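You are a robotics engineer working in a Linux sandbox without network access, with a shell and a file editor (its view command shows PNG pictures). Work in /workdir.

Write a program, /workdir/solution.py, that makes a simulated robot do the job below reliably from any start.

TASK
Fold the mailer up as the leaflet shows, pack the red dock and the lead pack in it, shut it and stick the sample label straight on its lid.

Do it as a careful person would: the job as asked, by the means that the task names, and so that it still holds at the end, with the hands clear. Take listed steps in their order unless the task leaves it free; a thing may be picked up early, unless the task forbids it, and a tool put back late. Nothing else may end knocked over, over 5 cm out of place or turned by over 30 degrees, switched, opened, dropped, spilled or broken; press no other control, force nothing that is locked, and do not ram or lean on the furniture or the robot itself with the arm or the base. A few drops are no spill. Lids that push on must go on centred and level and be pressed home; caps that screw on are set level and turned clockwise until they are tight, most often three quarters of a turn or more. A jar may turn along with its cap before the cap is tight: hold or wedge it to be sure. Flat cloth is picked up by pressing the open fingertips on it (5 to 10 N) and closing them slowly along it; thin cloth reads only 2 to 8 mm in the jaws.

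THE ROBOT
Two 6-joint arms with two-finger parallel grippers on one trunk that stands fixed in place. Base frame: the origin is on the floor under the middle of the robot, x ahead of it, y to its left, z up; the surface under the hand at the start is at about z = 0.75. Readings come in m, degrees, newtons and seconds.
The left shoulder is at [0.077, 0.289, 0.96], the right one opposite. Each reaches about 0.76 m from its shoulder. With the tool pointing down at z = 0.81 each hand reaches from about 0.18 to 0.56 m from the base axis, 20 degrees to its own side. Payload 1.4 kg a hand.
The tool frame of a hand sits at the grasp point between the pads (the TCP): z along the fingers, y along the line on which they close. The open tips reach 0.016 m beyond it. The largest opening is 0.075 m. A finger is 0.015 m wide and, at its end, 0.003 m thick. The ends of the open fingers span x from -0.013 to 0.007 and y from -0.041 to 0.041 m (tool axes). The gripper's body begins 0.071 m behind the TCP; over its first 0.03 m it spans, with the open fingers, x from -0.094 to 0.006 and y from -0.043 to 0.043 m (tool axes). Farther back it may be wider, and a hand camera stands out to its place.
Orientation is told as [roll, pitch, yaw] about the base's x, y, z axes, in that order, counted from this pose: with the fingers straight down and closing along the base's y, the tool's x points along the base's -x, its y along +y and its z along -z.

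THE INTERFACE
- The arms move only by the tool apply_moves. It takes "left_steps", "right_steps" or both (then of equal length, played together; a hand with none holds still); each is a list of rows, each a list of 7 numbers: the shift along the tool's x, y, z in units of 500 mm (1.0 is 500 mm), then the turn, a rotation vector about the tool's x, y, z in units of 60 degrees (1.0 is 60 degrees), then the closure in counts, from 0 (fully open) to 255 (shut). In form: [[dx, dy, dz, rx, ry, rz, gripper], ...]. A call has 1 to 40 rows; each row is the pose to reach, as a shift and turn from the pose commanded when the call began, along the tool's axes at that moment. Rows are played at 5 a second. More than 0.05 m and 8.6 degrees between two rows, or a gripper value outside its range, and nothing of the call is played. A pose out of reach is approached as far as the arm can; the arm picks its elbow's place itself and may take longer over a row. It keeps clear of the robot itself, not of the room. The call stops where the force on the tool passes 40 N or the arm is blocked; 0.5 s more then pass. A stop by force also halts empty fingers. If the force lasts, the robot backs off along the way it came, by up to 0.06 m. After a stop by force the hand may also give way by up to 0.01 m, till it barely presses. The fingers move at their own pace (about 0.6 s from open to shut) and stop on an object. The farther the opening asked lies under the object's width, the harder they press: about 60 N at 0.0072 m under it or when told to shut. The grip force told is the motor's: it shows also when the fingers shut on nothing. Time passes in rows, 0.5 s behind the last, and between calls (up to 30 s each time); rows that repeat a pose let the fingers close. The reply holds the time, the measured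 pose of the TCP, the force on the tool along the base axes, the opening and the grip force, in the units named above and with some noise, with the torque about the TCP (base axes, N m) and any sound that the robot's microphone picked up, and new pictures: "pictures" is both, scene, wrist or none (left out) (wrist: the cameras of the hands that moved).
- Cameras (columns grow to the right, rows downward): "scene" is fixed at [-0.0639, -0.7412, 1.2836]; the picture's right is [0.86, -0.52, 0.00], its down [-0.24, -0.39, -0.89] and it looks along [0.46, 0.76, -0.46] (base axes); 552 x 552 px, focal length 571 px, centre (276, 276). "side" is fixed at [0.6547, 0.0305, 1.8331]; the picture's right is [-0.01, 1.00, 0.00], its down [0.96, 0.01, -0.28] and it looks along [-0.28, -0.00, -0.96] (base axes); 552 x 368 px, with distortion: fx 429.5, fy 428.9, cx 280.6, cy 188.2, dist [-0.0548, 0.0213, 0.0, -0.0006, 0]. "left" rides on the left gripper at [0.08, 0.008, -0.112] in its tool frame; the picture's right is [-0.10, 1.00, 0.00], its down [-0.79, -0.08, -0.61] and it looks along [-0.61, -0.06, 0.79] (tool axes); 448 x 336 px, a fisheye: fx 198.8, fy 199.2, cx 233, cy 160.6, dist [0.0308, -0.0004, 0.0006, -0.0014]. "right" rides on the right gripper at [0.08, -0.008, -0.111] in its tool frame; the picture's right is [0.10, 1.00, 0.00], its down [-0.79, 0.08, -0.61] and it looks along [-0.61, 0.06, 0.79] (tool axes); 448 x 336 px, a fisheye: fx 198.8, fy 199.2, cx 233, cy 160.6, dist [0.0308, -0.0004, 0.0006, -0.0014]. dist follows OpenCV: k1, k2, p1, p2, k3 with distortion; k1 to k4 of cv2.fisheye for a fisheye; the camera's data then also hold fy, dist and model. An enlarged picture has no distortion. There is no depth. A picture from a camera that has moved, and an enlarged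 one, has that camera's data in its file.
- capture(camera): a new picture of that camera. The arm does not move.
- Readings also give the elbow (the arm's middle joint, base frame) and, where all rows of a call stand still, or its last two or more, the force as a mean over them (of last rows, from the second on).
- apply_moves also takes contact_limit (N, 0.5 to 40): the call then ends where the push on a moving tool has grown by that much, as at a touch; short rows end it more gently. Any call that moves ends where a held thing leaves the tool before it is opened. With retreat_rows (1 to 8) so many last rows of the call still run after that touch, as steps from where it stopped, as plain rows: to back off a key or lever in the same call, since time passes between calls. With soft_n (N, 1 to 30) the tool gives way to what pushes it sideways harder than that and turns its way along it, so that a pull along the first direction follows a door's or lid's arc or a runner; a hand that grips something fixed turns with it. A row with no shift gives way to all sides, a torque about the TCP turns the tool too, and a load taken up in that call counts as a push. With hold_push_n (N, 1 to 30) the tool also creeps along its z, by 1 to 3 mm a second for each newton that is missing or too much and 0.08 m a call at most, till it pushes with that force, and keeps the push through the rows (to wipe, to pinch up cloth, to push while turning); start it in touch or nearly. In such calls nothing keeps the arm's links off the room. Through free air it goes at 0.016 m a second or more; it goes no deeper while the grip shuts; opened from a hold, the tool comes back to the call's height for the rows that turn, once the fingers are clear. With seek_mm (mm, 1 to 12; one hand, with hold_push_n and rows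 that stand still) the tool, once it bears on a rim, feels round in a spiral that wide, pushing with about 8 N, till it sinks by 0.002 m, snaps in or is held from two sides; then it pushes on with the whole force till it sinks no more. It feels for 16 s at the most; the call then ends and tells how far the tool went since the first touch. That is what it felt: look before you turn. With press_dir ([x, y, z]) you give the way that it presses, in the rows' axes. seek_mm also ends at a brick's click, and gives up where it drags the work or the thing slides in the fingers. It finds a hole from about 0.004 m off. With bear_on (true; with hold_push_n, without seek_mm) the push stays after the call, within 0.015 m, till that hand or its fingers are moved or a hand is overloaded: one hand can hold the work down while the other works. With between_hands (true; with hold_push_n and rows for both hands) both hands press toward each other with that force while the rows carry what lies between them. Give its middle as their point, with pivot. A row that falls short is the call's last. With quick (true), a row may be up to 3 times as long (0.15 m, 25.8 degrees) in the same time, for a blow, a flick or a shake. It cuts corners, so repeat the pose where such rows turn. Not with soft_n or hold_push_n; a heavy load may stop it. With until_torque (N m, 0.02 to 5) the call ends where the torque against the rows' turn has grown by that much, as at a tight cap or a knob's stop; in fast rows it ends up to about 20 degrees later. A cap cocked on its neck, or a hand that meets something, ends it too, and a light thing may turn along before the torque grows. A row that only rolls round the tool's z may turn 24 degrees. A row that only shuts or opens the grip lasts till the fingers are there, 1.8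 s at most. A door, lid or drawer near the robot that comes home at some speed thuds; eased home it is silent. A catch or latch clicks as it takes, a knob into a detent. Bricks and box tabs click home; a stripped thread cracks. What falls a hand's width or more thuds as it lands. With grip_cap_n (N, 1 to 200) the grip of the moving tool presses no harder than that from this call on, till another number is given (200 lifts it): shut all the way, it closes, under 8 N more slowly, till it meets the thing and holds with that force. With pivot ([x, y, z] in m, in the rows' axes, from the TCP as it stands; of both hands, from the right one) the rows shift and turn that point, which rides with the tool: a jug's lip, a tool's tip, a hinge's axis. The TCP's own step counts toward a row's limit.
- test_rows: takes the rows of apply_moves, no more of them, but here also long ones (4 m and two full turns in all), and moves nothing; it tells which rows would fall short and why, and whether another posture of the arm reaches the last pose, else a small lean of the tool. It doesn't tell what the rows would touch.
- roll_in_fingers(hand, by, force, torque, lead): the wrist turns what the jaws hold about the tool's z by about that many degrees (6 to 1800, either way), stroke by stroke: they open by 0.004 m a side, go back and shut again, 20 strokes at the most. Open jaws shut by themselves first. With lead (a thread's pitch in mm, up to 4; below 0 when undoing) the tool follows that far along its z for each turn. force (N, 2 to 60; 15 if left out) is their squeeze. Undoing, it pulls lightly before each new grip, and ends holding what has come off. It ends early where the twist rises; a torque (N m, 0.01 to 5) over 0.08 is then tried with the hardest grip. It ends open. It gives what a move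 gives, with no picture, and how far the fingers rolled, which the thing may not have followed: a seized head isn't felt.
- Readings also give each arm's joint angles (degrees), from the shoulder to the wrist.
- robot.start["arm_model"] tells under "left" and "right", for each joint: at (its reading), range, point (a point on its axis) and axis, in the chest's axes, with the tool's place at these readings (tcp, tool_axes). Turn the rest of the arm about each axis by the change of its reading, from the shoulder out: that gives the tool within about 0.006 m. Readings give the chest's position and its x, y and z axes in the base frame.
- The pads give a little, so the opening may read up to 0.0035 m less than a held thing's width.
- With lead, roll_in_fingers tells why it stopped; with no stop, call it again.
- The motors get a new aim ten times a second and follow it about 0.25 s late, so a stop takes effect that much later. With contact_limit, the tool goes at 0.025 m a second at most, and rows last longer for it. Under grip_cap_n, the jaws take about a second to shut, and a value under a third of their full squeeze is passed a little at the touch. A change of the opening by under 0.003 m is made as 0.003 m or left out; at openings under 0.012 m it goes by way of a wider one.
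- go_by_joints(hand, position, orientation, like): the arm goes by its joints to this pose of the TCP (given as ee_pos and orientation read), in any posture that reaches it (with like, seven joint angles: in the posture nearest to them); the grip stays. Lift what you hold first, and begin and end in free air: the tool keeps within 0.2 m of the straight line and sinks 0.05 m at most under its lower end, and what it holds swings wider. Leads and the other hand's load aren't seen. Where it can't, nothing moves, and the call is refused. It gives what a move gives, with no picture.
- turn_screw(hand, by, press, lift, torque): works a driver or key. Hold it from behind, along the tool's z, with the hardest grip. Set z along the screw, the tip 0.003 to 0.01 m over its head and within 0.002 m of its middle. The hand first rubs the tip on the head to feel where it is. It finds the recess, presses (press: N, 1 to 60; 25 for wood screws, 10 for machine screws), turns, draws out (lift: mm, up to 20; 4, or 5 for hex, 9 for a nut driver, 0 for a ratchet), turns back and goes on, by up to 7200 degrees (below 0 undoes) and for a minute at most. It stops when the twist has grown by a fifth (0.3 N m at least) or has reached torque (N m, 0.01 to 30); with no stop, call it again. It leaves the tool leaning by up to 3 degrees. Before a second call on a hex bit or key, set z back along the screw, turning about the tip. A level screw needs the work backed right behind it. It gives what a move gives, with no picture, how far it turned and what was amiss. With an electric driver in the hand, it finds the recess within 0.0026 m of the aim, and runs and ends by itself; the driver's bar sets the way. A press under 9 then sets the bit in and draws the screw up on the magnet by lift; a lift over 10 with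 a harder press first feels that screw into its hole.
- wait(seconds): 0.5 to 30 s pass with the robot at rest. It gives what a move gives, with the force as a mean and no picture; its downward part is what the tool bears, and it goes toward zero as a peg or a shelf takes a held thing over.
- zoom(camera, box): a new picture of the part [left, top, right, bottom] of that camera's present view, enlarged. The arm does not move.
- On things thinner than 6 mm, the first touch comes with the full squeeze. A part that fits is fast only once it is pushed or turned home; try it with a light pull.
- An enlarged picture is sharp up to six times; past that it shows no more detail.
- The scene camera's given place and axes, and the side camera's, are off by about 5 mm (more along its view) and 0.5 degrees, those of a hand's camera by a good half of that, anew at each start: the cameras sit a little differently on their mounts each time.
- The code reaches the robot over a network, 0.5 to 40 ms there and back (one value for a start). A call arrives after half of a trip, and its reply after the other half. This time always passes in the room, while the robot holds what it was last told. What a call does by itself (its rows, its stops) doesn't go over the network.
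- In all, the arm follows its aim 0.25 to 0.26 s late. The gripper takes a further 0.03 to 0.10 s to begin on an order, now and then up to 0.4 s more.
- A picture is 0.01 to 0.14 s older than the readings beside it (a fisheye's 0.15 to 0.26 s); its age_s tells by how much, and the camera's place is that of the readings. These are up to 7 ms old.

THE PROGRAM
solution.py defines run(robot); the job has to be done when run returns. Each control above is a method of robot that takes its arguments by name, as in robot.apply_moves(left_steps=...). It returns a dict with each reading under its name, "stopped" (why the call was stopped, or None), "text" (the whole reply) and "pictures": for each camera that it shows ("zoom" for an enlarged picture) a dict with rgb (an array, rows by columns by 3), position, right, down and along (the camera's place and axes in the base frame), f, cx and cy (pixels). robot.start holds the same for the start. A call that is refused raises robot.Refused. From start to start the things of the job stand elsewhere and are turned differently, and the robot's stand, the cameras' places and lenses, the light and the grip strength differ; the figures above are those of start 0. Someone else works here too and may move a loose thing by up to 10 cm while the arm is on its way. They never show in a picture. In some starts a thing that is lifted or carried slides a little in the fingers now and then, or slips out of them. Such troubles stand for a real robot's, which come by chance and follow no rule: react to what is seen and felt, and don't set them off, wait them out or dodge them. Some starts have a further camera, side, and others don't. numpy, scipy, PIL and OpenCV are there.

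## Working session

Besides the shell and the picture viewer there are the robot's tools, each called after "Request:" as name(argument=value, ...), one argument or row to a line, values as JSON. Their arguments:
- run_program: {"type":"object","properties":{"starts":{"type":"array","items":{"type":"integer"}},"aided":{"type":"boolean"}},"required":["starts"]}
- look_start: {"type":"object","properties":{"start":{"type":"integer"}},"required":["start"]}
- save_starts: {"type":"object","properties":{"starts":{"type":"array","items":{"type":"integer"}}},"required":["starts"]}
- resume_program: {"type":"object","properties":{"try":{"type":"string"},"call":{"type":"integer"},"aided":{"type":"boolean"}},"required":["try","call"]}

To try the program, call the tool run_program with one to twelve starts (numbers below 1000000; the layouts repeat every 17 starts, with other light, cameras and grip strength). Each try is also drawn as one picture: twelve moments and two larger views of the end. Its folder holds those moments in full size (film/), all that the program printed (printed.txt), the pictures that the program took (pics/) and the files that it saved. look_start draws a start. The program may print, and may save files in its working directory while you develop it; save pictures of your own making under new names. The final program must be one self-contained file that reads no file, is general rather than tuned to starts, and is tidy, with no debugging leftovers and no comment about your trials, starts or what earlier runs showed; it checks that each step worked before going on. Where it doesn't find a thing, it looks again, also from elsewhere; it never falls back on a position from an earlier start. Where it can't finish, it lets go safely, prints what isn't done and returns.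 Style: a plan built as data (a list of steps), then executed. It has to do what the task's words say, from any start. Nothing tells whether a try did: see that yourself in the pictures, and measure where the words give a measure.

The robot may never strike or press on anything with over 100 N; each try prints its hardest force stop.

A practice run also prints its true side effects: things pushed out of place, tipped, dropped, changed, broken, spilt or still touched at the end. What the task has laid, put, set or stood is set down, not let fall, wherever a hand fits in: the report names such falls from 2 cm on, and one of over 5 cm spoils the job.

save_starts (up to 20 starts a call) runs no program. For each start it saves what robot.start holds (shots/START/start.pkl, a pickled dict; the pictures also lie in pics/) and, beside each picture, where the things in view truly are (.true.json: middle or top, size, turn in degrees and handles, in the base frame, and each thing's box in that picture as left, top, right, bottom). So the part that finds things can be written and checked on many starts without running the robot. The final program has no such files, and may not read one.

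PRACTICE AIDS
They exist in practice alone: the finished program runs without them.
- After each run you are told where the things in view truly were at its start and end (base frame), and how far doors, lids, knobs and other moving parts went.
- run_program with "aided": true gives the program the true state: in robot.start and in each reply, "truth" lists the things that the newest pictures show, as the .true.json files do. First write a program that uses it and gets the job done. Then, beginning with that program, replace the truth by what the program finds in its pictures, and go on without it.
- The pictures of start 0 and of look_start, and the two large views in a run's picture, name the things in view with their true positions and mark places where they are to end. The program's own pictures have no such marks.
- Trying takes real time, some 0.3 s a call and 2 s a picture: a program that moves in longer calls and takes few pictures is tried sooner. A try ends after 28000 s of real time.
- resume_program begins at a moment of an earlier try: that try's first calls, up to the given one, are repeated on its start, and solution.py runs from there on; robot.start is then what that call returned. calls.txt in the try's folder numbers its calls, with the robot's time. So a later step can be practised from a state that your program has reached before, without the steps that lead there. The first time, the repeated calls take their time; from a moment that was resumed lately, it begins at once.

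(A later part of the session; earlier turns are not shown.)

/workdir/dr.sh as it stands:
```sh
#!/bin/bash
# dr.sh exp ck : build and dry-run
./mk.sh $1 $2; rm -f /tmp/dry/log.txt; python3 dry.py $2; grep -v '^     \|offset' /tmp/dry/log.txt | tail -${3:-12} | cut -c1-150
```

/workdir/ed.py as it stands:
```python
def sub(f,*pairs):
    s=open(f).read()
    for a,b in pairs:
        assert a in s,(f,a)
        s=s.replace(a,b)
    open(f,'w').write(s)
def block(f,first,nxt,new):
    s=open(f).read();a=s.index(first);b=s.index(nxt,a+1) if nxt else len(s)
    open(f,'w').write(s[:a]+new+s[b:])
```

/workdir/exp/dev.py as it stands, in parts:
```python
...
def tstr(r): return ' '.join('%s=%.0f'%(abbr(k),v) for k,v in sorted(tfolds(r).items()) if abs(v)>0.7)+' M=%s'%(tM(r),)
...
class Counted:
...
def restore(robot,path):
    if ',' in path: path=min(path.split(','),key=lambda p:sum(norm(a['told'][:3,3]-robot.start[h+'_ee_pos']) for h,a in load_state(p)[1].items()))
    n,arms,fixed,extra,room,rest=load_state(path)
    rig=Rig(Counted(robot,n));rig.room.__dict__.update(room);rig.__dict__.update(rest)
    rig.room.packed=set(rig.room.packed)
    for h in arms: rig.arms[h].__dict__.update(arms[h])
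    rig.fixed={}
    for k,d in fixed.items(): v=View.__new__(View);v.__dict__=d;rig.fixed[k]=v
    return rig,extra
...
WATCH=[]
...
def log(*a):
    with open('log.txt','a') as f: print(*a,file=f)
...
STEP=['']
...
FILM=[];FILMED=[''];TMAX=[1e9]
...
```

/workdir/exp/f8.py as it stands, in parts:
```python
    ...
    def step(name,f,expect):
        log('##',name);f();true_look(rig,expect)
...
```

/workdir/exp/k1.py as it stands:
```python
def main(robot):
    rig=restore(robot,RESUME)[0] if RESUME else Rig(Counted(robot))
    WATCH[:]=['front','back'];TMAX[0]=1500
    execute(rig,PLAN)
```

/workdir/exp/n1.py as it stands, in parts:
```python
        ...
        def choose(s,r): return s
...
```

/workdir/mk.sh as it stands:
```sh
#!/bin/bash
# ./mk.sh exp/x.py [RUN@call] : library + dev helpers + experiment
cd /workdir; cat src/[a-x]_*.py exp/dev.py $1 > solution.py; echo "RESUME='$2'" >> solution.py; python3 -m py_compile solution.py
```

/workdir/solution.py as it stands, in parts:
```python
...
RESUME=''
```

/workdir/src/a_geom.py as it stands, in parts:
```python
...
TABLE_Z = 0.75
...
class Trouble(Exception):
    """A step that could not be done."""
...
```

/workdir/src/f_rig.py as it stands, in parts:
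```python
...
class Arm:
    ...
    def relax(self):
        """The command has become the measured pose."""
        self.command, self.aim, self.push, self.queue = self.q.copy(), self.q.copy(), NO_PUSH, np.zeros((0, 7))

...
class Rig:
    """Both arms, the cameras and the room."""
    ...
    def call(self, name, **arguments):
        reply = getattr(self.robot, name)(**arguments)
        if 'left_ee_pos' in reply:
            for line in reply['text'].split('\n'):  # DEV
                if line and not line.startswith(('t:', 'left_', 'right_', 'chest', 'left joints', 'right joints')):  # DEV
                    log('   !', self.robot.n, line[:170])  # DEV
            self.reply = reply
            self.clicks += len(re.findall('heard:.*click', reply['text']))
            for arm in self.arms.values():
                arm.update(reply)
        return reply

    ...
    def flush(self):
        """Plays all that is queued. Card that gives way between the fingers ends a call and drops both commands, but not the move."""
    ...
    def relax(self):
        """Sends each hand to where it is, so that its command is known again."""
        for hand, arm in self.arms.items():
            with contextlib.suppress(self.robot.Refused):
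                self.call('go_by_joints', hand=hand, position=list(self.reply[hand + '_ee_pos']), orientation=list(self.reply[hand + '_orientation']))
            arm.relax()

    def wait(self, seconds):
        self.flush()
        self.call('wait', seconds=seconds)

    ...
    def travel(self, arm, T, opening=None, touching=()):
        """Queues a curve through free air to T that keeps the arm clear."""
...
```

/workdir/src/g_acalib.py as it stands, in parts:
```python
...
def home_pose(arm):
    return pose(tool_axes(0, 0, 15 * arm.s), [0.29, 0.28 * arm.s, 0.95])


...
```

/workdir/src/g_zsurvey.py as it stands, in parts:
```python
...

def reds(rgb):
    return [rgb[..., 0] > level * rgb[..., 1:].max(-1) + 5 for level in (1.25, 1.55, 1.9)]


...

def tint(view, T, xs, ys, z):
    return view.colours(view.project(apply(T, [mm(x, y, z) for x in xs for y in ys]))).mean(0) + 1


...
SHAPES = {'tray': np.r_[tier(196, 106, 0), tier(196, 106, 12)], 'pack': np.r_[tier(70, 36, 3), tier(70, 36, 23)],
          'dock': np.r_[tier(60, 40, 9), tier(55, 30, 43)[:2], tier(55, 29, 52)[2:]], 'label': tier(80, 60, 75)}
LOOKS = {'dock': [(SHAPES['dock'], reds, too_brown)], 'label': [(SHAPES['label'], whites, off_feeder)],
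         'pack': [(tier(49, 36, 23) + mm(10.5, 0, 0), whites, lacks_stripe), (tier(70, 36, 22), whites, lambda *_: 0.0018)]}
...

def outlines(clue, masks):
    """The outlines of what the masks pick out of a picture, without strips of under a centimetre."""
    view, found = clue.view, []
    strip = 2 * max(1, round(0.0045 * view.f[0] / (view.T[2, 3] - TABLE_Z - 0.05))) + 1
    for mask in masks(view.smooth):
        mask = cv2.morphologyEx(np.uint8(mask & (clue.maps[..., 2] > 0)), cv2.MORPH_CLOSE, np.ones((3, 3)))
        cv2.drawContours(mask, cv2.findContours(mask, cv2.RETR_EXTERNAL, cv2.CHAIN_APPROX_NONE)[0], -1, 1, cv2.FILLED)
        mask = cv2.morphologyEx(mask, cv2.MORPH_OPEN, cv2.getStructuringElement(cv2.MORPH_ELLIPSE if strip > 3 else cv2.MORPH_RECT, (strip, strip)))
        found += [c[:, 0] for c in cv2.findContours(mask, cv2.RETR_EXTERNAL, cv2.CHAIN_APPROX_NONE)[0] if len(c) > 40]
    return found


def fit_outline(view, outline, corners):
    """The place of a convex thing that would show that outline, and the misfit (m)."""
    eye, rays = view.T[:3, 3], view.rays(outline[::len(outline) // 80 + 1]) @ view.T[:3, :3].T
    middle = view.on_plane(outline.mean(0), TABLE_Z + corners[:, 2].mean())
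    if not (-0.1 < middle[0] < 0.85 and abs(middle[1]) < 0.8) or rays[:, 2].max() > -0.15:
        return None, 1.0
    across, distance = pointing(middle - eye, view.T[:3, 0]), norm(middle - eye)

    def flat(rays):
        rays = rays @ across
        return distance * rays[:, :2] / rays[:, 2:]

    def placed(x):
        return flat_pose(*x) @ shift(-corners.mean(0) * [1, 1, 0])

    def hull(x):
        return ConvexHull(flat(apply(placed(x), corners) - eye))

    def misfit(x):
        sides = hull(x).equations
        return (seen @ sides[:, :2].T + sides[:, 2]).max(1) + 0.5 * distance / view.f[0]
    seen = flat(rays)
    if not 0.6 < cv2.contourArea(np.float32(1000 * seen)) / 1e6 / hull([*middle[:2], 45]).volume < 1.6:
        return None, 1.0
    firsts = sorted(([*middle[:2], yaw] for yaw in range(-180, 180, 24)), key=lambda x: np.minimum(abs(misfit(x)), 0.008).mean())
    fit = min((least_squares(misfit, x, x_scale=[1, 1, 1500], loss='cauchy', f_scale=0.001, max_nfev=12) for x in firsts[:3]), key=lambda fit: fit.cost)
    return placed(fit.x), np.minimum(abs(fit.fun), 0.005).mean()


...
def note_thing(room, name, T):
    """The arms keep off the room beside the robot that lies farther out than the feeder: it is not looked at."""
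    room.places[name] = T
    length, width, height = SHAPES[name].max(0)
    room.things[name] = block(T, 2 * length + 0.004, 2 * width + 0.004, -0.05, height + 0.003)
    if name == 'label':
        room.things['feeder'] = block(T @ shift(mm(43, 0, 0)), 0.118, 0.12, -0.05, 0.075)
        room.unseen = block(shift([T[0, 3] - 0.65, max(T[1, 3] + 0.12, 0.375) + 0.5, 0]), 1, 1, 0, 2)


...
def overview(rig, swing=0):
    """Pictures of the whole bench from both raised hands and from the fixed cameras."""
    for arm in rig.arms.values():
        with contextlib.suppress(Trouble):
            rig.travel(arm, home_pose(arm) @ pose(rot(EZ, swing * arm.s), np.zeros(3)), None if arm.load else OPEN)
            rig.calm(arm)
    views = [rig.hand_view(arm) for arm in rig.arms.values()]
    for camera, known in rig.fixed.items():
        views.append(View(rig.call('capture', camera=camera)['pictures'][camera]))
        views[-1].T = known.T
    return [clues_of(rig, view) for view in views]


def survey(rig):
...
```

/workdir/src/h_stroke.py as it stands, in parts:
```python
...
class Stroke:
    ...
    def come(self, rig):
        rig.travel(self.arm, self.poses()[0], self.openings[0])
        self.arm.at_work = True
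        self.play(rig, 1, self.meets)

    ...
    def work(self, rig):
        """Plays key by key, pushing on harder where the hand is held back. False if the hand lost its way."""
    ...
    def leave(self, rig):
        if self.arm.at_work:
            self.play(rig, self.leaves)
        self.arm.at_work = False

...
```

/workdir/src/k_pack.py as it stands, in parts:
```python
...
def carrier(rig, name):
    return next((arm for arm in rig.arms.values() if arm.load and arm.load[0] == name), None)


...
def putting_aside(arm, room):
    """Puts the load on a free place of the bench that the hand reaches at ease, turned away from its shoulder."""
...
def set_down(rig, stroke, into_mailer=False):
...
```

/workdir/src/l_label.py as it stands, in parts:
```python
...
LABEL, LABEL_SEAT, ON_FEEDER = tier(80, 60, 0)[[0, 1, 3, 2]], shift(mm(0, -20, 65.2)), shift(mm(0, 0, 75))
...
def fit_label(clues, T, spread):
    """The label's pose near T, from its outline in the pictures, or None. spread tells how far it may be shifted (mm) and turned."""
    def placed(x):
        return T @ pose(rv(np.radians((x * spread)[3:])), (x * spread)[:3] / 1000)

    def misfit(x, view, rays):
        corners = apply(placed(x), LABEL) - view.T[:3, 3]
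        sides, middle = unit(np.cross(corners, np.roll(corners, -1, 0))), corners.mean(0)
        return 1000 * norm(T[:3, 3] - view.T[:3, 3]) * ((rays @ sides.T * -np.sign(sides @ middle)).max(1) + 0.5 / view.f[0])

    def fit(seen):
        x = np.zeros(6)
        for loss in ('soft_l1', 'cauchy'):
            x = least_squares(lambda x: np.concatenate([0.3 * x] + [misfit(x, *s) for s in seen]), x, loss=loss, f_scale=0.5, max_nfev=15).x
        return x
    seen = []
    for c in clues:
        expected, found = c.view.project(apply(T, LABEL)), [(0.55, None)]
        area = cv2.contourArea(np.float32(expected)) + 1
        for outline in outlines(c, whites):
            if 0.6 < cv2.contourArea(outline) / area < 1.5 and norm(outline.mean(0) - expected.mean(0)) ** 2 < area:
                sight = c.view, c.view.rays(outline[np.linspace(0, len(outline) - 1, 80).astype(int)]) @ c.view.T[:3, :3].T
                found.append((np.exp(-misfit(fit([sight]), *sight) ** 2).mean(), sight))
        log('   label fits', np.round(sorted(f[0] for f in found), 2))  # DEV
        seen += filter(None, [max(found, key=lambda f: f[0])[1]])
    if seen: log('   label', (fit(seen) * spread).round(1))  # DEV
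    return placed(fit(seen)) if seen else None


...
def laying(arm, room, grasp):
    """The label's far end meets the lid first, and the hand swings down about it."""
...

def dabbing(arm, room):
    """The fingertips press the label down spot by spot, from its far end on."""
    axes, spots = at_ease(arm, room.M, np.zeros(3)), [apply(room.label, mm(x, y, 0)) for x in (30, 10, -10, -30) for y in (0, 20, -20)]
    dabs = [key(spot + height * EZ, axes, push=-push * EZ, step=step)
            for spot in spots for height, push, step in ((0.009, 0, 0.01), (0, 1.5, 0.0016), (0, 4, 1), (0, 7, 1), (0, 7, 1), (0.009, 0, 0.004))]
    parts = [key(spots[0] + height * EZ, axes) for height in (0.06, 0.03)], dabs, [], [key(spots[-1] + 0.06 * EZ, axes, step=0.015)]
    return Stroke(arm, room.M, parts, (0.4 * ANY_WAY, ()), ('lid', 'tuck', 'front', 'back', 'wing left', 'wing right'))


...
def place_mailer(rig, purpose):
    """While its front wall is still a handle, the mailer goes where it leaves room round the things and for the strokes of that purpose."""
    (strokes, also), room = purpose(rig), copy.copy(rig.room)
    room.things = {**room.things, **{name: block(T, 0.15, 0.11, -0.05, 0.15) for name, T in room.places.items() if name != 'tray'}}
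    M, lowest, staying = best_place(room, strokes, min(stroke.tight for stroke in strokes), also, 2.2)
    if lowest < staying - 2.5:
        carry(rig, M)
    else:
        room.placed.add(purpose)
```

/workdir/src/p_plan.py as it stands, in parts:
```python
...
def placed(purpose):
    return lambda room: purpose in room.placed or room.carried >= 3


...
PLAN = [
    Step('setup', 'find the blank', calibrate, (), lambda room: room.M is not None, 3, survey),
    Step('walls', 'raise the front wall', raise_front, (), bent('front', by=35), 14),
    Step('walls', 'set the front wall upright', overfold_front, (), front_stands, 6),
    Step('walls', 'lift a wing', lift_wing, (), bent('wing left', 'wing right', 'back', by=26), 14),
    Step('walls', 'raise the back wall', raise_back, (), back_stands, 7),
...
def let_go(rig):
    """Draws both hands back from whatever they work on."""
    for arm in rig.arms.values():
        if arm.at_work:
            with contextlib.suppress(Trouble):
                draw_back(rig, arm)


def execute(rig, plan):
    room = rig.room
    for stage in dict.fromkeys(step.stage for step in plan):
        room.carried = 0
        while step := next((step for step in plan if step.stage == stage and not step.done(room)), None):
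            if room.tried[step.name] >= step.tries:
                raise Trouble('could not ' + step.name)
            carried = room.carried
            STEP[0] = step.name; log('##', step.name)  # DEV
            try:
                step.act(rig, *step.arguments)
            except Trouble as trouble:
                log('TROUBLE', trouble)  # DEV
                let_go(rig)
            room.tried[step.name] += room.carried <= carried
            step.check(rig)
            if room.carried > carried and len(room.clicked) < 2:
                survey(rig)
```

```bash
cd /workdir && cat > /tmp/e9.py <<'EOF'
from ed import *
f='src/g_zsurvey.py'
block(f,'def outlines(clue, masks):','def fit_outline','''def outlines(clue, masks):
    found = []
    for mask in masks(clue.view):
        mask = cv2.morphologyEx(np.uint8(mask & (clue.maps[..., 2] > 0)), cv2.MORPH_CLOSE, np.ones((3, 3)))
        found += cv2.findContours(cv2.morphologyEx(mask, cv2.MORPH_OPEN, np.ones((3, 3))), cv2.RETR_EXTERNAL, cv2.CHAIN_APPROX_NONE)[0]
    return [outline[:, 0] for outline in found if len(outline) > 40]


''')
block(f,'def reds(rgb):','def tint','''def reds(view):
    return [view.smooth[..., 0] > level * view.smooth[..., 1:].max(-1) + 5 for level in (1.25, 1.55, 1.9)]


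def whites(view):
    low, high = view.smooth.min(-1), view.smooth.max(-1)
    return [(low > level) & (low > 0.72 * high) for level in (70, 100, 130, 160, 195)]


def sheets(view):
    """What is white, with and without narrow strips, such as the feeder's shiny bar."""
    masks, width = whites(view), 2 * round(0.0045 * view.f[0] / max(view.T[2, 3] - TABLE_Z - 0.06, 0.08)) + 1
    for mask in map(np.uint8, masks[:]):
        cv2.drawContours(mask, cv2.findContours(mask, cv2.RETR_EXTERNAL, cv2.CHAIN_APPROX_NONE)[0], -1, 1, cv2.FILLED)
        disc = cv2.getStructuringElement(cv2.MORPH_ELLIPSE, (width, width))
        masks.append(mask & cv2.dilate(cv2.morphologyEx(mask, cv2.MORPH_OPEN, disc), np.ones((3, 3)), iterations=width // 12) > 0)
    return masks


''')
sub(f,("(SHAPES['label'], whites, off_feeder)","(SHAPES['label'], sheets, off_feeder)"))
sub('src/l_label.py',("outlines(c, whites)","outlines(c, sheets)"))
EOF
PYTHONPATH=. python3 /tmp/e9.py; python3 exp/t_close.py | grep -v 'None -> .* None'; ./dr.sh exp/k1.py 081_start55@347 400 | grep -c '^##'; grep 'rror\|TROUBLE' /tmp/dry/log.txt | head
```

```text
116
081_start46/close_594.pklfit fit 1.0 [432.1 482.  827.3   4.7] -> 0.88 [435.8 481.6 824.3   4.5]
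081_start48/close_716.pklfit fit 0.99 [368.5  64.7 815.5 -27.9] -> 0.99 [368.6  64.3 813.3 -28. ]
082_start5/close_045.pklfit fit 1.0 [191.5 507.9 992.   56.3] -> 0.75 [290.8 475.3 824.7  29.8]
7
TypeError: argument of type 'bool' is not iterable
```

```bash
cd /workdir && cat > /tmp/e10.py <<'EOF'
from ed import *
sub('src/l_label.py',("room.placed.add(purpose)","room.placed.add(purpose.__name__)"),
("def dabbing(arm, room):",'''def return_label(rig, arm):
    stroke = laying(arm, rig.room, arm.load[1])
    stroke.frame, stroke.touching = rig.room.places['feeder'] @ ON_FEEDER, ('feeder',)
    stroke.choose(rig.room).come(rig)
    stroke.work(rig)
    arm.load = None
    stroke.leave(rig)


def dabbing(arm, room):'''))
sub('src/g_zsurvey.py',("        room.things['feeder'] = block(","        room.places['feeder'], room.things['feeder'] = T, block("))
sub('src/f_rig.py',("""        reply = getattr(self.robot, name)(**arguments)
""","""        try:
            reply = getattr(self.robot, name)(**arguments)
        except self.robot.Refused as refusal:
            if name == 'apply_moves':
                self.relax()
            raise Trouble('a call was refused: %s' % refusal) from None
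"""),("contextlib.suppress(self.robot.Refused)","contextlib.suppress(Trouble)"))
f='src/p_plan.py'
sub(f,("purpose in room.placed","purpose.__name__ in room.placed"))
block(f,'def execute(rig, plan):',None,'''def attempt(rig, step):
    """One try at a step, and its check. Moving the mailer to make room for it does not count as a try."""
    room, carried = rig.room, rig.room.carried
    if room.tried[step.name] >= step.tries:
        raise Trouble('no try to %s worked' % step.name)
    STEP[0] = step.name; log('##', step.name)  # DEV
    try:
        step.act(rig, *step.arguments)
    except Trouble as trouble:
        print('While trying to %s: %s.' % (step.name, trouble))
        log('TROUBLE', trouble)  # DEV
        let_go(rig)
    room.tried[step.name] += room.carried <= carried
    step.check(rig)
    if room.carried > carried and len(room.clicked) < 2:
        survey(rig)


def execute(rig, plan):
    """Works through the plan stage by stage, and tells what is left undone."""
    for stage in dict.fromkeys(step.stage for step in plan):
        rig.room.carried = 0
        while step := next((step for step in plan if step.stage == stage and not step.done(rig.room)), None):
            try:
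                attempt(rig, step)
            except Trouble as trouble:
                log('GIVEN UP', trouble)  # DEV
                return print('Stopped: %s. Not done: %s.' % (trouble, ', '.join(later.name for later in plan[plan.index(step):])))


def clear_hands(rig):
    """Puts down what a hand still holds, and takes both hands away."""
    let_go(rig)
    for arm in rig.arms.values():
        with contextlib.suppress(Trouble):
            if carrier(rig, 'label') is arm:
                return_label(rig, arm)
            elif arm.load:
                set_down(rig, putting_aside(arm, rig.room).choose(rig.room))
    for arm in rig.arms.values():
        with contextlib.suppress(Trouble):
            rig.travel(arm, home_pose(arm))
            rig.flush()


def run(robot):
    rig = Rig(robot)
    try:
        execute(rig, PLAN)
    finally:
        clear_hands(rig)
''')
sub('exp/dev.py',("rig.room.packed=set(rig.room.packed)","rig.room.packed=set(rig.room.packed);rig.room.placed=rig.room.placed if isinstance(rig.room.placed,set) else set()"))
EOF
PYTHONPATH=. python3 /tmp/e10.py
cat > exp/k1.py <<'EOF'
def print(*a): pass
def main(robot):
    rig=restore(robot,RESUME)[0] if RESUME else Rig(Counted(robot))
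    WATCH[:]=['front','back'];TMAX[0]=1600;FILM[:]=['scene'];FILMED[:]=['stick']
    execute(rig,PLAN)
    clear_hands(rig);rig.wait(5);log('END',tstr(rig.reply),[(t['name'],t['centre'],t['yaw']) for t in rig.reply.get('truth',[]) if 'label' in t['name']])
EOF
./dr.sh exp/k1.py 081_start55@347 400 | grep -c '^##'; grep 'rror\|TROUBLE\|GIVEN' /tmp/dry/log.txt | head -5; ./dr.sh exp/k1.py 081_start52@531 400 | grep '^##\|plan\|place\|rror\|TROUBLE\|GIVEN\|END' | head -20;  ./mk.sh exp/k1.py
```

```text
0
TypeError: print() got an unexpected keyword argument 'file'
```

```bash
cd /workdir && sed -i 1d exp/k1.py; ./dr.sh exp/k1.py 081_start55@347 400 | grep -c '^##'; grep 'rror\|TROUBLE\|GIVEN' /tmp/dry/log.txt | head -5; N=$(python3 -c "
import pickle
A=pickle.load(open('runs/081_start52/auto.pkl','rb'));print(min(n for n in A if len(pickle.loads(A[n])[4]['packed'])==2))"); ./dr.sh exp/k1.py 081_start52@$N 400 | grep '^##\|plan\|place\|rror\|TROUBLE\|GIVEN\|END' | head -22;  ./mk.sh exp/k1.py
```

```text
16
## place the mailer for packing
TROUBLE the pack is not to be seen
## place the mailer for packing
TROUBLE the pack is not to be seen
## place the mailer for packing
TROUBLE the pack is not to be seen
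GIVEN UP no try to place the mailer for packing worked
END  M=None []
```

```bash
cd /workdir && cat > exp/k5.py <<'EOF'
def main(robot):
    rig=restore(robot,RESUME)[0]
    WATCH[:]=['front','back'];TMAX[0]=1600;FILM[:]=['scene'];FILMED[:]=['stick']
    execute(rig,PLAN[-5:])
    clear_hands(rig);rig.wait(5);log('END',tstr(rig.reply),[(t['name'],t['centre'],t['yaw']) for t in rig.reply.get('truth',[]) if 'label' in t['name']])
EOF
N=$(python3 -c "
import pickle
A=pickle.load(open('runs/081_start52/auto.pkl','rb'));print(min(n for n in A if len(pickle.loads(A[n])[4]['packed'])==2))"); ./dr.sh exp/k5.py 081_start52@$N 400 | grep '^##\|plan\|place\|rror\|TROUBLE\|GIVEN\|END' | head -22 | cut -c1-100;  ./mk.sh exp/k1.py
```

```text
## place the mailer for the label
   place 3.8 121.3 0.53 [0.416 0.019] -31
   plan right 0.0 [0.]
## place the mailer for the label
   place 4.8 3.4 0.0 [ 0.454 -0.04 ] -34
## stand the lid up
   plan right 0 0.21 [ 1.5 -0.9  0.4  2.2 -0.   0.2] 0.0 [-0.  -0.2  0.2]
## shut the lid
   plan left 0.09 [0.3 0. ]
## stick the label on
   plan left (-1, 15) 70 0.0 [0.]
   plan left 0.0 [0.] 0.12 [-0.3  0.2  1.4  1.2  0.2]
## press the label down
   plan left 0.0 [0. 0. 0.]
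END  M=None []
```

Request:
run_program(
  starts=[58,59,60,61,62,64,66,68,69,71,73,74],
  aided=true,
)

```text
start 58: the program ran to its end; ended at 1170 s after 662 calls; force stops 0; side effects: none; picture: runs/083_start58/film.png
truly, at the start (base frame, m): mailer middle [0.453, 0.157, 0.751], turned -102.0 degrees; red dock middle [0.5, -0.262, 0.778], turned 32.0 degrees; mailer inside top [0.457, 0.157, 0.752], turned -102.0 degrees; lead pack middle [0.455, -0.181, 0.764], turned 26.0 degrees; sample label middle [0.46, 0.447, 0.825], turned -57.0 degrees; mailer left front ear middle [0.394, 0.272, 0.751], turned to -0.0 degrees (shut 90.0, open 0.0); mailer front wall middle [0.372, 0.174, 0.751], turned to 0.0 degrees (shut 90.0, open 0.0); mailer left outer wall middle [0.476, 0.268, 0.751], turned to -0.0 degrees (shut 90.0, open 0.0); mailer right front ear middle [0.353, 0.075, 0.751], turned to -0.0 degrees (shut 90.0, open 0.0); mailer left wall top middle [0.483, 0.302, 0.751], turned to -0.0 degrees (shut 90.0, open 0.0); mailer left inner wall middle [0.489, 0.335, 0.751], turned to -0.0 degrees (shut 90.0, open 0.0); mailer right outer wall middle [0.43, 0.047, 0.751], turned to -0.0 degrees (shut 90.0, open 0.0); mailer left back ear middle [0.553, 0.24, 0.751], turned to 0.0 degrees (shut 90.0, open 0.0); mailer back wall middle [0.534, 0.141, 0.751], turned to -0.0 degrees (shut 90.0, open 0.0); mailer right wall top middle [0.423, 0.013, 0.751], turned to -0.0 degrees (shut 90.0, open 0.0); label feeder middle [0.496, 0.47, 0.787], turned -57.0 degrees
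truly, at the end (base frame, m): mailer middle [0.389, 0.011, 0.751], turned -89.0 degrees; red dock middle [0.396, 0.04, 0.776], turned 96.0 degrees; mailer inside top [0.393, 0.011, 0.752], turned -89.0 degrees; lead pack middle [0.393, -0.012, 0.762], turned 91.0 degrees; sample label middle [0.386, -0.008, 0.814], turned -88.0 degrees; mailer left wall top middle [0.387, 0.09, 0.815], turned to 94.8 degrees (shut 90.0, open 0.0); mailer left front ear middle [0.358, 0.089, 0.782], turned to 89.5 degrees (shut 90.0, open 0.0); mailer left outer wall middle [0.387, 0.092, 0.783], turned to 89.6 degrees (shut 90.0, open 0.0); mailer right wall top middle [0.391, -0.068, 0.815], turned to 89.3 degrees (shut 90.0, open 0.0); mailer left inner wall middle [0.387, 0.087, 0.783], turned to 84.5 degrees (shut 90.0, open 0.0); mailer left lid wing middle [0.387, 0.081, 0.789], turned to 97.3 degrees (shut 90.0, open 0.0); sample tray middle [0.478, -0.223, 0.756], turned 29.0 degrees; mailer right front ear middle [0.362, -0.068, 0.782], turned to 89.5 degrees (shut 90.0, open 0.0); mailer left back ear middle [0.415, 0.09, 0.781], turned to 89.5 degrees (shut 90.0, open 0.0); mailer right outer wall middle [0.391, -0.07, 0.783], turned to 89.6 degrees (shut 90.0, open 0.0); mailer right inner wall middle [0.391, -0.065, 0.784], turned to 90.0 degrees (shut 90.0, open 0.0)
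truly, parts that move: mailer left front ear turns from 90 (shut) to 0 (open) degrees: -0 at the start, -27.7 to 148.5 on the way, 89.5 at the end; mailer front wall turns from 90 (shut) to 0 (open) degrees: 0 at the start, 0 to 149.8 on the way, 89.4 at the end; mailer left outer wall turns from 90 (shut) to 0 (open) degrees: -0 at the start, -0 to 90.4 on the way, 89.6 at the end; mailer right front ear turns from 90 (shut) to 0 (open) degrees: -0 at the start, -27.7 to 151.4 on the way, 89.5 at the end; mailer left wall top turns from 90 (shut) to 0 (open) degrees: -0 at the start, -0 to 96.2 on the way, 94.8 at the end; mailer left inner wall turns from 90 (shut) to 0 (open) degrees: -0 at the start, -0 to 129.8 on the way, 84.5 at the end; mailer right outer wall turns from 90 (shut) to 0 (open) degrees: -0 at the start, -0 to 90.4 on the way, 89.6 at the end; mailer left back ear turns from 90 (shut) to 0 (open) degrees: 0 at the start, -27.7 to 145.7 on the way, 89.5 at the end
While trying to raise the front wall: the left hand lost its way.
While trying to roll in the left wall: there is no room for both hands.

start 59: the program ran to its end; ended at 1297 s after 750 calls; force stops 0; side effects: none; picture: runs/083_start59/film.png
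truly, at the start (base frame, m): mailer middle [0.282, -0.112, 0.751], turned -110.0 degrees; red dock middle [0.355, -0.444, 0.778], turned 68.0 degrees; mailer inside top [0.285, -0.113, 0.752], turned -110.0 degrees; lead pack middle [0.271, -0.404, 0.764], turned 62.0 degrees; sample label middle [0.439, 0.223, 0.825], turned -112.0 degrees; mailer left front ear middle [0.239, 0.01, 0.751], turned to -0.0 degrees (shut 90.0, open 0.0); mailer left outer wall middle [0.32, -0.005, 0.751], turned to -0.0 degrees (shut 90.0, open 0.0); mailer front wall middle [0.204, -0.084, 0.751], turned to 0.0 degrees (shut 90.0, open 0.0); mailer left wall top middle [0.331, 0.027, 0.751], turned to -0.0 degrees (shut 90.0, open 0.0); sample tray middle [0.315, -0.424, 0.756], turned 65.0 degrees; mailer left inner wall middle [0.342, 0.059, 0.751], turned to -0.0 degrees (shut 90.0, open 0.0); mailer left back ear middle [0.392, -0.044, 0.751], turned to 0.0 degrees (shut 90.0, open 0.0); mailer back wall middle [0.36, -0.14, 0.751], turned to -0.0 degrees (shut 90.0, open 0.0); mailer right front ear middle [0.171, -0.179, 0.751], turned to -0.0 degrees (shut 90.0, open 0.0); mailer right outer wall middle [0.243, -0.218, 0.751], turned to -0.0 degrees (shut 90.0, open 0.0); mailer right back ear middle [0.324, -0.234, 0.751], turned to 0.0 degrees (shut 90.0, open 0.0)
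truly, at the end (base frame, m): mailer middle [0.384, 0.013, 0.751], turned -94.0 degrees; red dock middle [0.392, 0.04, 0.776], turned 86.0 degrees; mailer inside top [0.388, 0.012, 0.752], turned -94.0 degrees; lead pack middle [0.39, -0.012, 0.762], turned 84.0 degrees; sample label middle [0.385, -0.006, 0.814], turned -93.0 degrees; sample tray middle [0.315, -0.424, 0.756], turned 65.0 degrees; mailer left wall top middle [0.39, 0.091, 0.815], turned to 94.8 degrees (shut 90.0, open 0.0); mailer right wall top middle [0.379, -0.066, 0.815], turned to 91.0 degrees (shut 90.0, open 0.0); label feeder middle [0.479, 0.207, 0.787], turned -112.0 degrees; mailer left front ear middle [0.361, 0.093, 0.782], turned to 89.5 degrees (shut 90.0, open 0.0); mailer left outer wall middle [0.39, 0.093, 0.783], turned to 89.6 degrees (shut 90.0, open 0.0); mailer left inner wall middle [0.39, 0.088, 0.783], turned to 84.5 degrees (shut 90.0, open 0.0); mailer left lid wing middle [0.39, 0.082, 0.789], turned to 96.5 degrees (shut 90.0, open 0.0); mailer right front ear middle [0.35, -0.064, 0.782], turned to 89.5 degrees (shut 90.0, open 0.0); mailer right outer wall middle [0.379, -0.068, 0.783], turned to 89.6 degrees (shut 90.0, open 0.0); mailer right inner wall middle [0.379, -0.063, 0.784], turned to 88.3 degrees (shut 90.0, open 0.0)
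truly, parts that move: mailer left front ear turns from 90 (shut) to 0 (open) degrees: -0 at the start, -17.4 to 147.8 on the way, 89.5 at the end; mailer left outer wall turns from 90 (shut) to 0 (open) degrees: -0 at the start, -0 to 92.6 on the way, 89.6 at the end; mailer front wall turns from 90 (shut) to 0 (open) degrees: 0 at the start, 0 to 145.7 on the way, 89.4 at the end; mailer left wall top turns from 90 (shut) to 0 (open) degrees: -0 at the start, -0 to 96.2 on the way, 94.8 at the end; mailer left inner wall turns from 90 (shut) to 0 (open) degrees: -0 at the start, -0 to 130.8 on the way, 84.5 at the end; mailer left back ear turns from 90 (shut) to 0 (open) degrees: 0 at the start, -27.7 to 148.1 on the way, 89.5 at the end; mailer back wall turns from 90 (shut) to 0 (open) degrees: -0 at the start, -0 to 150 on the way, 91 at the end; mailer right front ear turns from 90 (shut) to 0 (open) degrees: -0 at the start, -17.4 to 150.4 on the way, 89.5 at the end

start 60: the program ran to its end; ended at 1186 s after 672 calls; force stops 0; side effects: none; picture: runs/083_start60/film.png
truly, at the start (base frame, m): mailer middle [0.413, 0.03, 0.751], turned -87.0 degrees; red dock middle [0.404, -0.253, 0.779], turned 143.0 degrees; mailer inside top [0.417, 0.031, 0.752], turned -87.0 degrees; lead pack middle [0.344, -0.325, 0.765], turned 137.0 degrees; sample label middle [0.396, 0.39, 0.825], turned -60.0 degrees; mailer left front ear middle [0.327, 0.127, 0.751], turned to 0.0 degrees (shut 90.0, open 0.0); mailer front wall middle [0.331, 0.026, 0.751], turned to 0.0 degrees (shut 90.0, open 0.0); mailer left outer wall middle [0.407, 0.143, 0.751], turned to 0.0 degrees (shut 90.0, open 0.0); mailer left wall top middle [0.406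, 0.177, 0.751], turned to -0.0 degrees (shut 90.0, open 0.0); mailer left inner wall middle [0.404, 0.211, 0.751], turned to -0.0 degrees (shut 90.0, open 0.0); mailer right front ear middle [0.337, -0.075, 0.751], turned to 0.0 degrees (shut 90.0, open 0.0); mailer right inner wall middle [0.423, -0.15, 0.751], turned to -0.1 degrees (shut 90.0, open 0.0); mailer right wall top middle [0.421, -0.117, 0.751], turned to -0.1 degrees (shut 90.0, open 0.0); mailer left back ear middle [0.489, 0.135, 0.751], turned to -0.0 degrees (shut 90.0, open 0.0); mailer right outer wall middle [0.419, -0.083, 0.751], turned to 0.1 degrees (shut 90.0, open 0.0); mailer back wall middle [0.496, 0.035, 0.751], turned to -0.0 degrees (shut 90.0, open 0.0)
truly, at the end (base frame, m): mailer middle [0.391, 0.02, 0.751], turned -87.0 degrees; red dock middle [0.399, 0.048, 0.776], turned 96.0 degrees; mailer inside top [0.395, 0.02, 0.752], turned -87.0 degrees; lead pack middle [0.4, -0.003, 0.762], turned 94.0 degrees; sample label middle [0.391, 0.001, 0.815], turned -86.0 degrees; sample tray middle [0.367, -0.286, 0.756], turned 144.0 degrees; mailer left wall top middle [0.386, 0.099, 0.815], turned to 94.8 degrees (shut 90.0, open 0.0); mailer left front ear middle [0.358, 0.097, 0.782], turned to 89.5 degrees (shut 90.0, open 0.0); label feeder middle [0.434, 0.411, 0.787], turned -60.0 degrees; mailer left outer wall middle [0.386, 0.101, 0.783], turned to 89.6 degrees (shut 90.0, open 0.0); mailer left inner wall middle [0.387, 0.096, 0.783], turned to 84.5 degrees (shut 90.0, open 0.0); mailer left lid wing middle [0.387, 0.09, 0.79], turned to 96.9 degrees (shut 90.0, open 0.0); mailer left back ear middle [0.415, 0.1, 0.781], turned to 89.5 degrees (shut 90.0, open 0.0);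 mailer right wall top middle [0.396, -0.058, 0.815], turned to 90.0 degrees (shut 90.0, open 0.0); mailer right front ear middle [0.367, -0.06, 0.782], turned to 89.5 degrees (shut 90.0, open 0.0); mailer right outer wall middle [0.396, -0.061, 0.783], turned to 89.6 degrees (shut 90.0, open 0.0)
truly, parts that move: mailer left front ear turns from 90 (shut) to 0 (open) degrees: 0 at the start, -14.4 to 150.2 on the way, 89.5 at the end; mailer front wall turns from 90 (shut) to 0 (open) degrees: 0 at the start, 0 to 145.2 on the way, 89.4 at the end; mailer left outer wall turns from 90 (shut) to 0 (open) degrees: 0 at the start, 0 to 91.9 on the way, 89.6 at the end; mailer left wall top turns from 90 (shut) to 0 (open) degrees: -0 at the start, -0 to 96.3 on the way, 94.8 at the end; mailer left inner wall turns from 90 (shut) to 0 (open) degrees: -0 at the start, -0 to 130.6 on the way, 84.5 at the end; mailer right front ear turns from 90 (shut) to 0 (open) degrees: 0 at the start, -14.4 to 152.2 on the way, 89.5 at the end; mailer right inner wall turns from 90 (shut) to 0 (open) degrees: -0.1 at the start, -0.1 to 136.9 on the way, 89.4 at the end; mailer right wall top turns from 90 (shut) to 0 (open) degrees: -0.1 at the start, -1.9 to 90.6 on the way, 90 at the end
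While trying to lift a wing: the right hand lost its way.
While trying to roll in the left wall: there is no room for both hands.
While trying to stick the label on: a move fell short: out of reach.

start 61: the program ran to its end; ended at 1341 s after 754 calls; force stops 0; side effects: none; picture: runs/083_start61/film.png
truly, at the start (base frame, m): mailer middle [0.288, 0.114, 0.751], turned -62.0 degrees; red dock middle [0.484, -0.221, 0.778], turned 28.0 degrees; mailer inside top [0.291, 0.116, 0.752], turned -62.0 degrees; lead pack middle [0.445, -0.137, 0.764], turned 22.0 degrees; sample label middle [0.218, 0.475, 0.825], turned -91.0 degrees; mailer left back ear middle [0.312, 0.241, 0.751], turned to 0.0 degrees (shut 90.0, open 0.0); mailer back wall middle [0.361, 0.153, 0.751], turned to -0.0 degrees (shut 90.0, open 0.0); mailer left lid wing middle [0.389, 0.277, 0.751], turned to 0.0 degrees (shut 90.0, open 0.0); mailer left outer wall middle [0.235, 0.214, 0.751], turned to -0.0 degrees (shut 90.0, open 0.0); mailer left wall top middle [0.219, 0.244, 0.751], turned to -0.0 degrees (shut 90.0, open 0.0); mailer lid middle [0.434, 0.191, 0.751], turned to -0.0 degrees (shut 90.0, open 0.0); mailer left inner wall middle [0.203, 0.273, 0.751], turned to -0.0 degrees (shut 90.0, open 0.0); mailer left front ear middle [0.169, 0.165, 0.751], turned to -0.0 degrees (shut 90.0, open 0.0); mailer tuck flap middle [0.503, 0.228, 0.751], turned to -0.0 degrees (shut 90.0, open 0.0); mailer right back ear middle [0.407, 0.063, 0.751], turned to 0.0 degrees (shut 90.0, open 0.0); mailer front wall middle [0.215, 0.075, 0.751], turned to 0.0 degrees (shut 90.0, open 0.0)
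truly, at the end (base frame, m): mailer middle [0.394, 0.06, 0.751], turned -101.0 degrees; red dock middle [0.403, 0.088, 0.776], turned 82.0 degrees; mailer inside top [0.398, 0.06, 0.752], turned -101.0 degrees; lead pack middle [0.387, 0.025, 0.762], turned 80.0 degrees; sample label middle [0.393, 0.051, 0.814], turned -99.0 degrees; mailer left wall top middle [0.408, 0.138, 0.815], turned to 90.8 degrees (shut 90.0, open 0.0); mailer left front ear middle [0.38, 0.143, 0.782], turned to 89.5 degrees (shut 90.0, open 0.0); mailer left outer wall middle [0.408, 0.14, 0.783], turned to 89.6 degrees (shut 90.0, open 0.0); mailer left lid wing middle [0.407, 0.129, 0.789], turned to 96.5 degrees (shut 90.0, open 0.0); mailer left inner wall middle [0.408, 0.135, 0.784], turned to 88.5 degrees (shut 90.0, open 0.0); label feeder middle [0.261, 0.474, 0.787], turned -91.0 degrees; mailer front wall middle [0.343, 0.07, 0.783], turned to 89.4 degrees (shut 90.0, open 0.0); mailer tuck flap middle [0.345, 0.07, 0.782], turned to 88.2 degrees (shut 90.0, open 0.0); mailer lid middle [0.394, 0.06, 0.813], turned to 91.4 degrees (shut 90.0, open 0.0); sample tray middle [0.465, -0.18, 0.756], turned 25.0 degrees; mailer right wall top middle [0.379, -0.017, 0.815], turned to 94.9 degrees (shut 90.0, open 0.0)
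truly, parts that move: mailer left back ear turns from 90 (shut) to 0 (open) degrees: 0 at the start, -26.5 to 143.3 on the way, 89.5 at the end; mailer back wall turns from 90 (shut) to 0 (open) degrees: -0 at the start, -0.1 to 148.8 on the way, 91 at the end; mailer left lid wing turns from 90 (shut) to 0 (open) degrees: 0 at the start, 0 to 163.8 on the way, 96.5 at the end; mailer left outer wall turns from 90 (shut) to 0 (open) degrees: -0 at the start, -0 to 90.4 on the way, 89.6 at the end; mailer left wall top turns from 90 (shut) to 0 (open) degrees: -0 at the start, -1.7 to 91.3 on the way, 90.8 at the end; mailer lid turns from 90 (shut) to 0 (open) degrees: -0 at the start, -93.6 to 91.5 on the way, 91.4 at the end; mailer left inner wall turns from 90 (shut) to 0 (open) degrees: -0 at the start, -0 to 128 on the way, 88.5 at the end; mailer left front ear turns from 90 (shut) to 0 (open) degrees: -0 at the start, -19.9 to 147.8 on the way, 89.5 at the end

start 62: the program ran to its end; ended at 1265 s after 724 calls; force stops 0; side effects: none; picture: runs/083_start62/film.png
truly, at the start (base frame, m): mailer middle [0.299, -0.054, 0.751], turned -118.0 degrees; red dock middle [0.29, -0.374, 0.778], turned -72.0 degrees; mailer inside top [0.303, -0.056, 0.752], turned -118.0 degrees; lead pack middle [0.38, -0.35, 0.764], turned -78.0 degrees; sample label middle [0.424, 0.238, 0.825], turned -80.0 degrees; mailer front wall middle [0.227, -0.015, 0.751], turned to 0.0 degrees (shut 90.0, open 0.0); mailer left front ear middle [0.276, 0.073, 0.751], turned to -0.0 degrees (shut 90.0, open 0.0); mailer right inner wall middle [0.214, -0.214, 0.751], turned to -0.0 degrees (shut 90.0, open 0.0); mailer left outer wall middle [0.353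, 0.045, 0.751], turned to -0.0 degrees (shut 90.0, open 0.0); sample tray middle [0.333, -0.362, 0.756], turned -75.0 degrees; mailer right back ear middle [0.323, -0.182, 0.751], turned to 0.0 degrees (shut 90.0, open 0.0); mailer right wall top middle [0.23, -0.184, 0.751], turned to -0.0 degrees (shut 90.0, open 0.0); mailer left wall top middle [0.369, 0.075, 0.751], turned to -0.0 degrees (shut 90.0, open 0.0); mailer right outer wall middle [0.246, -0.154, 0.751], turned to -0.0 degrees (shut 90.0, open 0.0); mailer right lid wing middle [0.399, -0.218, 0.751], turned to 0.0 degrees (shut 90.0, open 0.0); mailer right front ear middle [0.18, -0.105, 0.751], turned to -0.0 degrees (shut 90.0, open 0.0)
truly, at the end (base frame, m): mailer middle [0.375, -0.08, 0.751], turned -79.0 degrees; red dock middle [0.379, -0.055, 0.776], turned -80.0 degrees; mailer inside top [0.379, -0.079, 0.752], turned -79.0 degrees; lead pack middle [0.382, -0.104, 0.762], turned -81.0 degrees; sample label middle [0.388, -0.097, 0.815], turned -79.0 degrees; mailer right wall top middle [0.389, -0.157, 0.815], turned to 95.0 degrees (shut 90.0, open 0.0); mailer right front ear middle [0.361, -0.163, 0.782], turned to 89.5 degrees (shut 90.0, open 0.0); sample tray middle [0.334, -0.362, 0.756], turned -75.0 degrees; mailer right outer wall middle [0.39, -0.16, 0.783], turned to 89.6 degrees (shut 90.0, open 0.0); mailer right lid wing middle [0.388, -0.149, 0.789], turned to 95.5 degrees (shut 90.0, open 0.0); mailer right inner wall middle [0.389, -0.155, 0.783], turned to 84.4 degrees (shut 90.0, open 0.0); mailer right back ear middle [0.417, -0.152, 0.781], turned to 89.5 degrees (shut 90.0, open 0.0); label feeder middle [0.467, 0.246, 0.787], turned -80.0 degrees; mailer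 lid middle [0.375, -0.08, 0.813], turned to 91.1 degrees (shut 90.0, open 0.0); mailer front wall middle [0.324, -0.089, 0.783], turned to 89.4 degrees (shut 90.0, open 0.0); mailer tuck flap middle [0.326, -0.089, 0.782], turned to 88.5 degrees (shut 90.0, open 0.0)
truly, parts that move: mailer front wall turns from 90 (shut) to 0 (open) degrees: 0 at the start, 0 to 149.6 on the way, 89.4 at the end; mailer left front ear turns from 90 (shut) to 0 (open) degrees: -0 at the start, -27.7 to 149.8 on the way, 89.5 at the end; mailer right inner wall turns from 90 (shut) to 0 (open) degrees: -0 at the start, -0 to 139.4 on the way, 84.4 at the end; mailer left outer wall turns from 90 (shut) to 0 (open) degrees: -0 at the start, -0 to 90.6 on the way, 89.6 at the end; mailer right back ear turns from 90 (shut) to 0 (open) degrees: 0 at the start, -20.7 to 152.2 on the way, 89.5 at the end; mailer right wall top turns from 90 (shut) to 0 (open) degrees: -0 at the start, -0 to 96.2 on the way, 95 at the end; mailer left wall top turns from 90 (shut) to 0 (open) degrees: -0 at the start, -0 to 90.6 on the way, 90.3 at the end; mailer right outer wall turns from 90 (shut) to 0 (open) degrees: -0 at the start, -0 to 90.4 on the way, 89.6 at the end
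While trying to raise the front wall: the left hand lost its way.

start 64: the program ran to its end; ended at 1188 s after 691 calls; force stops 0; side effects: none; picture: runs/083_start64/film.png
truly, at the start (base frame, m): mailer middle [0.408, 0.088, 0.751], turned -99.0 degrees; red dock middle [0.361, -0.295, 0.778], turned -69.0 degrees; mailer inside top [0.412, 0.087, 0.752], turned -99.0 degrees; lead pack middle [0.449, -0.267, 0.764], turned -75.0 degrees; sample label middle [0.302, 0.393, 0.825], turned -52.0 degrees; label feeder middle [0.336, 0.419, 0.787], turned -52.0 degrees; mailer right inner wall middle [0.378, -0.09, 0.751], turned to -0.0 degrees (shut 90.0, open 0.0); mailer right wall top middle [0.384, -0.057, 0.751], turned to -0.0 degrees (shut 90.0, open 0.0); mailer right front ear middle [0.311, 0.002, 0.751], turned to -0.0 degrees (shut 90.0, open 0.0); mailer right outer wall middle [0.389, -0.023, 0.751], turned to -0.0 degrees (shut 90.0, open 0.0); sample tray middle [0.404, -0.282, 0.756], turned -72.0 degrees; mailer right back ear middle [0.472, -0.025, 0.751], turned to 0.0 degrees (shut 90.0, open 0.0); mailer front wall middle [0.326, 0.102, 0.751], turned to 0.0 degrees (shut 90.0, open 0.0); mailer right lid wing middle [0.555, -0.034, 0.751], turned to 0.0 degrees (shut 90.0, open 0.0); mailer left inner wall middle [0.438, 0.266, 0.751], turned to -0.0 degrees (shut 90.0, open 0.0); mailer back wall middle [0.49, 0.074, 0.751], turned to -0.0 degrees (shut 90.0, open 0.0)
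truly, at the end (base frame, m): mailer middle [0.359, 0.009, 0.751], turned -92.0 degrees; red dock middle [0.371, 0.033, 0.776], turned -90.0 degrees; mailer inside top [0.363, 0.009, 0.752], turned -92.0 degrees; lead pack middle [0.365, -0.017, 0.762], turned -90.0 degrees; sample label middle [0.362, -0.011, 0.814], turned -91.0 degrees; label feeder middle [0.336, 0.419, 0.787], turned -52.0 degrees; sample tray middle [0.404, -0.282, 0.756], turned -72.0 degrees; mailer left wall top middle [0.362, 0.087, 0.815], turned to 94.8 degrees (shut 90.0, open 0.0); mailer right wall top middle [0.357, -0.07, 0.815], turned to 90.0 degrees (shut 90.0, open 0.0); mailer left front ear middle [0.333, 0.088, 0.782], turned to 89.5 degrees (shut 90.0, open 0.0); mailer right front ear middle [0.328, -0.069, 0.782], turned to 89.5 degrees (shut 90.0, open 0.0); mailer left outer wall middle [0.362, 0.09, 0.783], turned to 89.6 degrees (shut 90.0, open 0.0); mailer right outer wall middle [0.357, -0.072, 0.783], turned to 89.6 degrees (shut 90.0, open 0.0); mailer right lid wing middle [0.358, -0.064, 0.789], turned to 89.1 degrees (shut 90.0, open 0.0); mailer left lid wing middle [0.362, 0.08, 0.789], turned to 93.1 degrees (shut 90.0, open 0.0); mailer left inner wall middle [0.361, 0.085, 0.783], turned to 84.5 degrees (shut 90.0, open 0.0)
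truly, parts that move: mailer right inner wall turns from 90 (shut) to 0 (open) degrees: -0 at the start, -0.1 to 139.7 on the way, 89.3 at the end; mailer right wall top turns from 90 (shut) to 0 (open) degrees: -0 at the start, -0.1 to 90.3 on the way, 90 at the end; mailer right front ear turns from 90 (shut) to 0 (open) degrees: -0 at the start, -26.1 to 154 on the way, 89.5 at the end; mailer right outer wall turns from 90 (shut) to 0 (open) degrees: -0 at the start, -0 to 90.4 on the way, 89.6 at the end; mailer right back ear turns from 90 (shut) to 0 (open) degrees: 0 at the start, -23.3 to 147.4 on the way, 89.5 at the end; mailer front wall turns from 90 (shut) to 0 (open) degrees: 0 at the start, 0 to 148.7 on the way, 89.4 at the end; mailer right lid wing turns from 90 (shut) to 0 (open) degrees: 0 at the start, 0 to 155.1 on the way, 89.1 at the end; mailer left inner wall turns from 90 (shut) to 0 (open) degrees: -0 at the start, -0 to 128.8 on the way, 84.5 at the end
While trying to pack the dock: the dock is not where it was.
While trying to pack the dock: the dock is not where it was.

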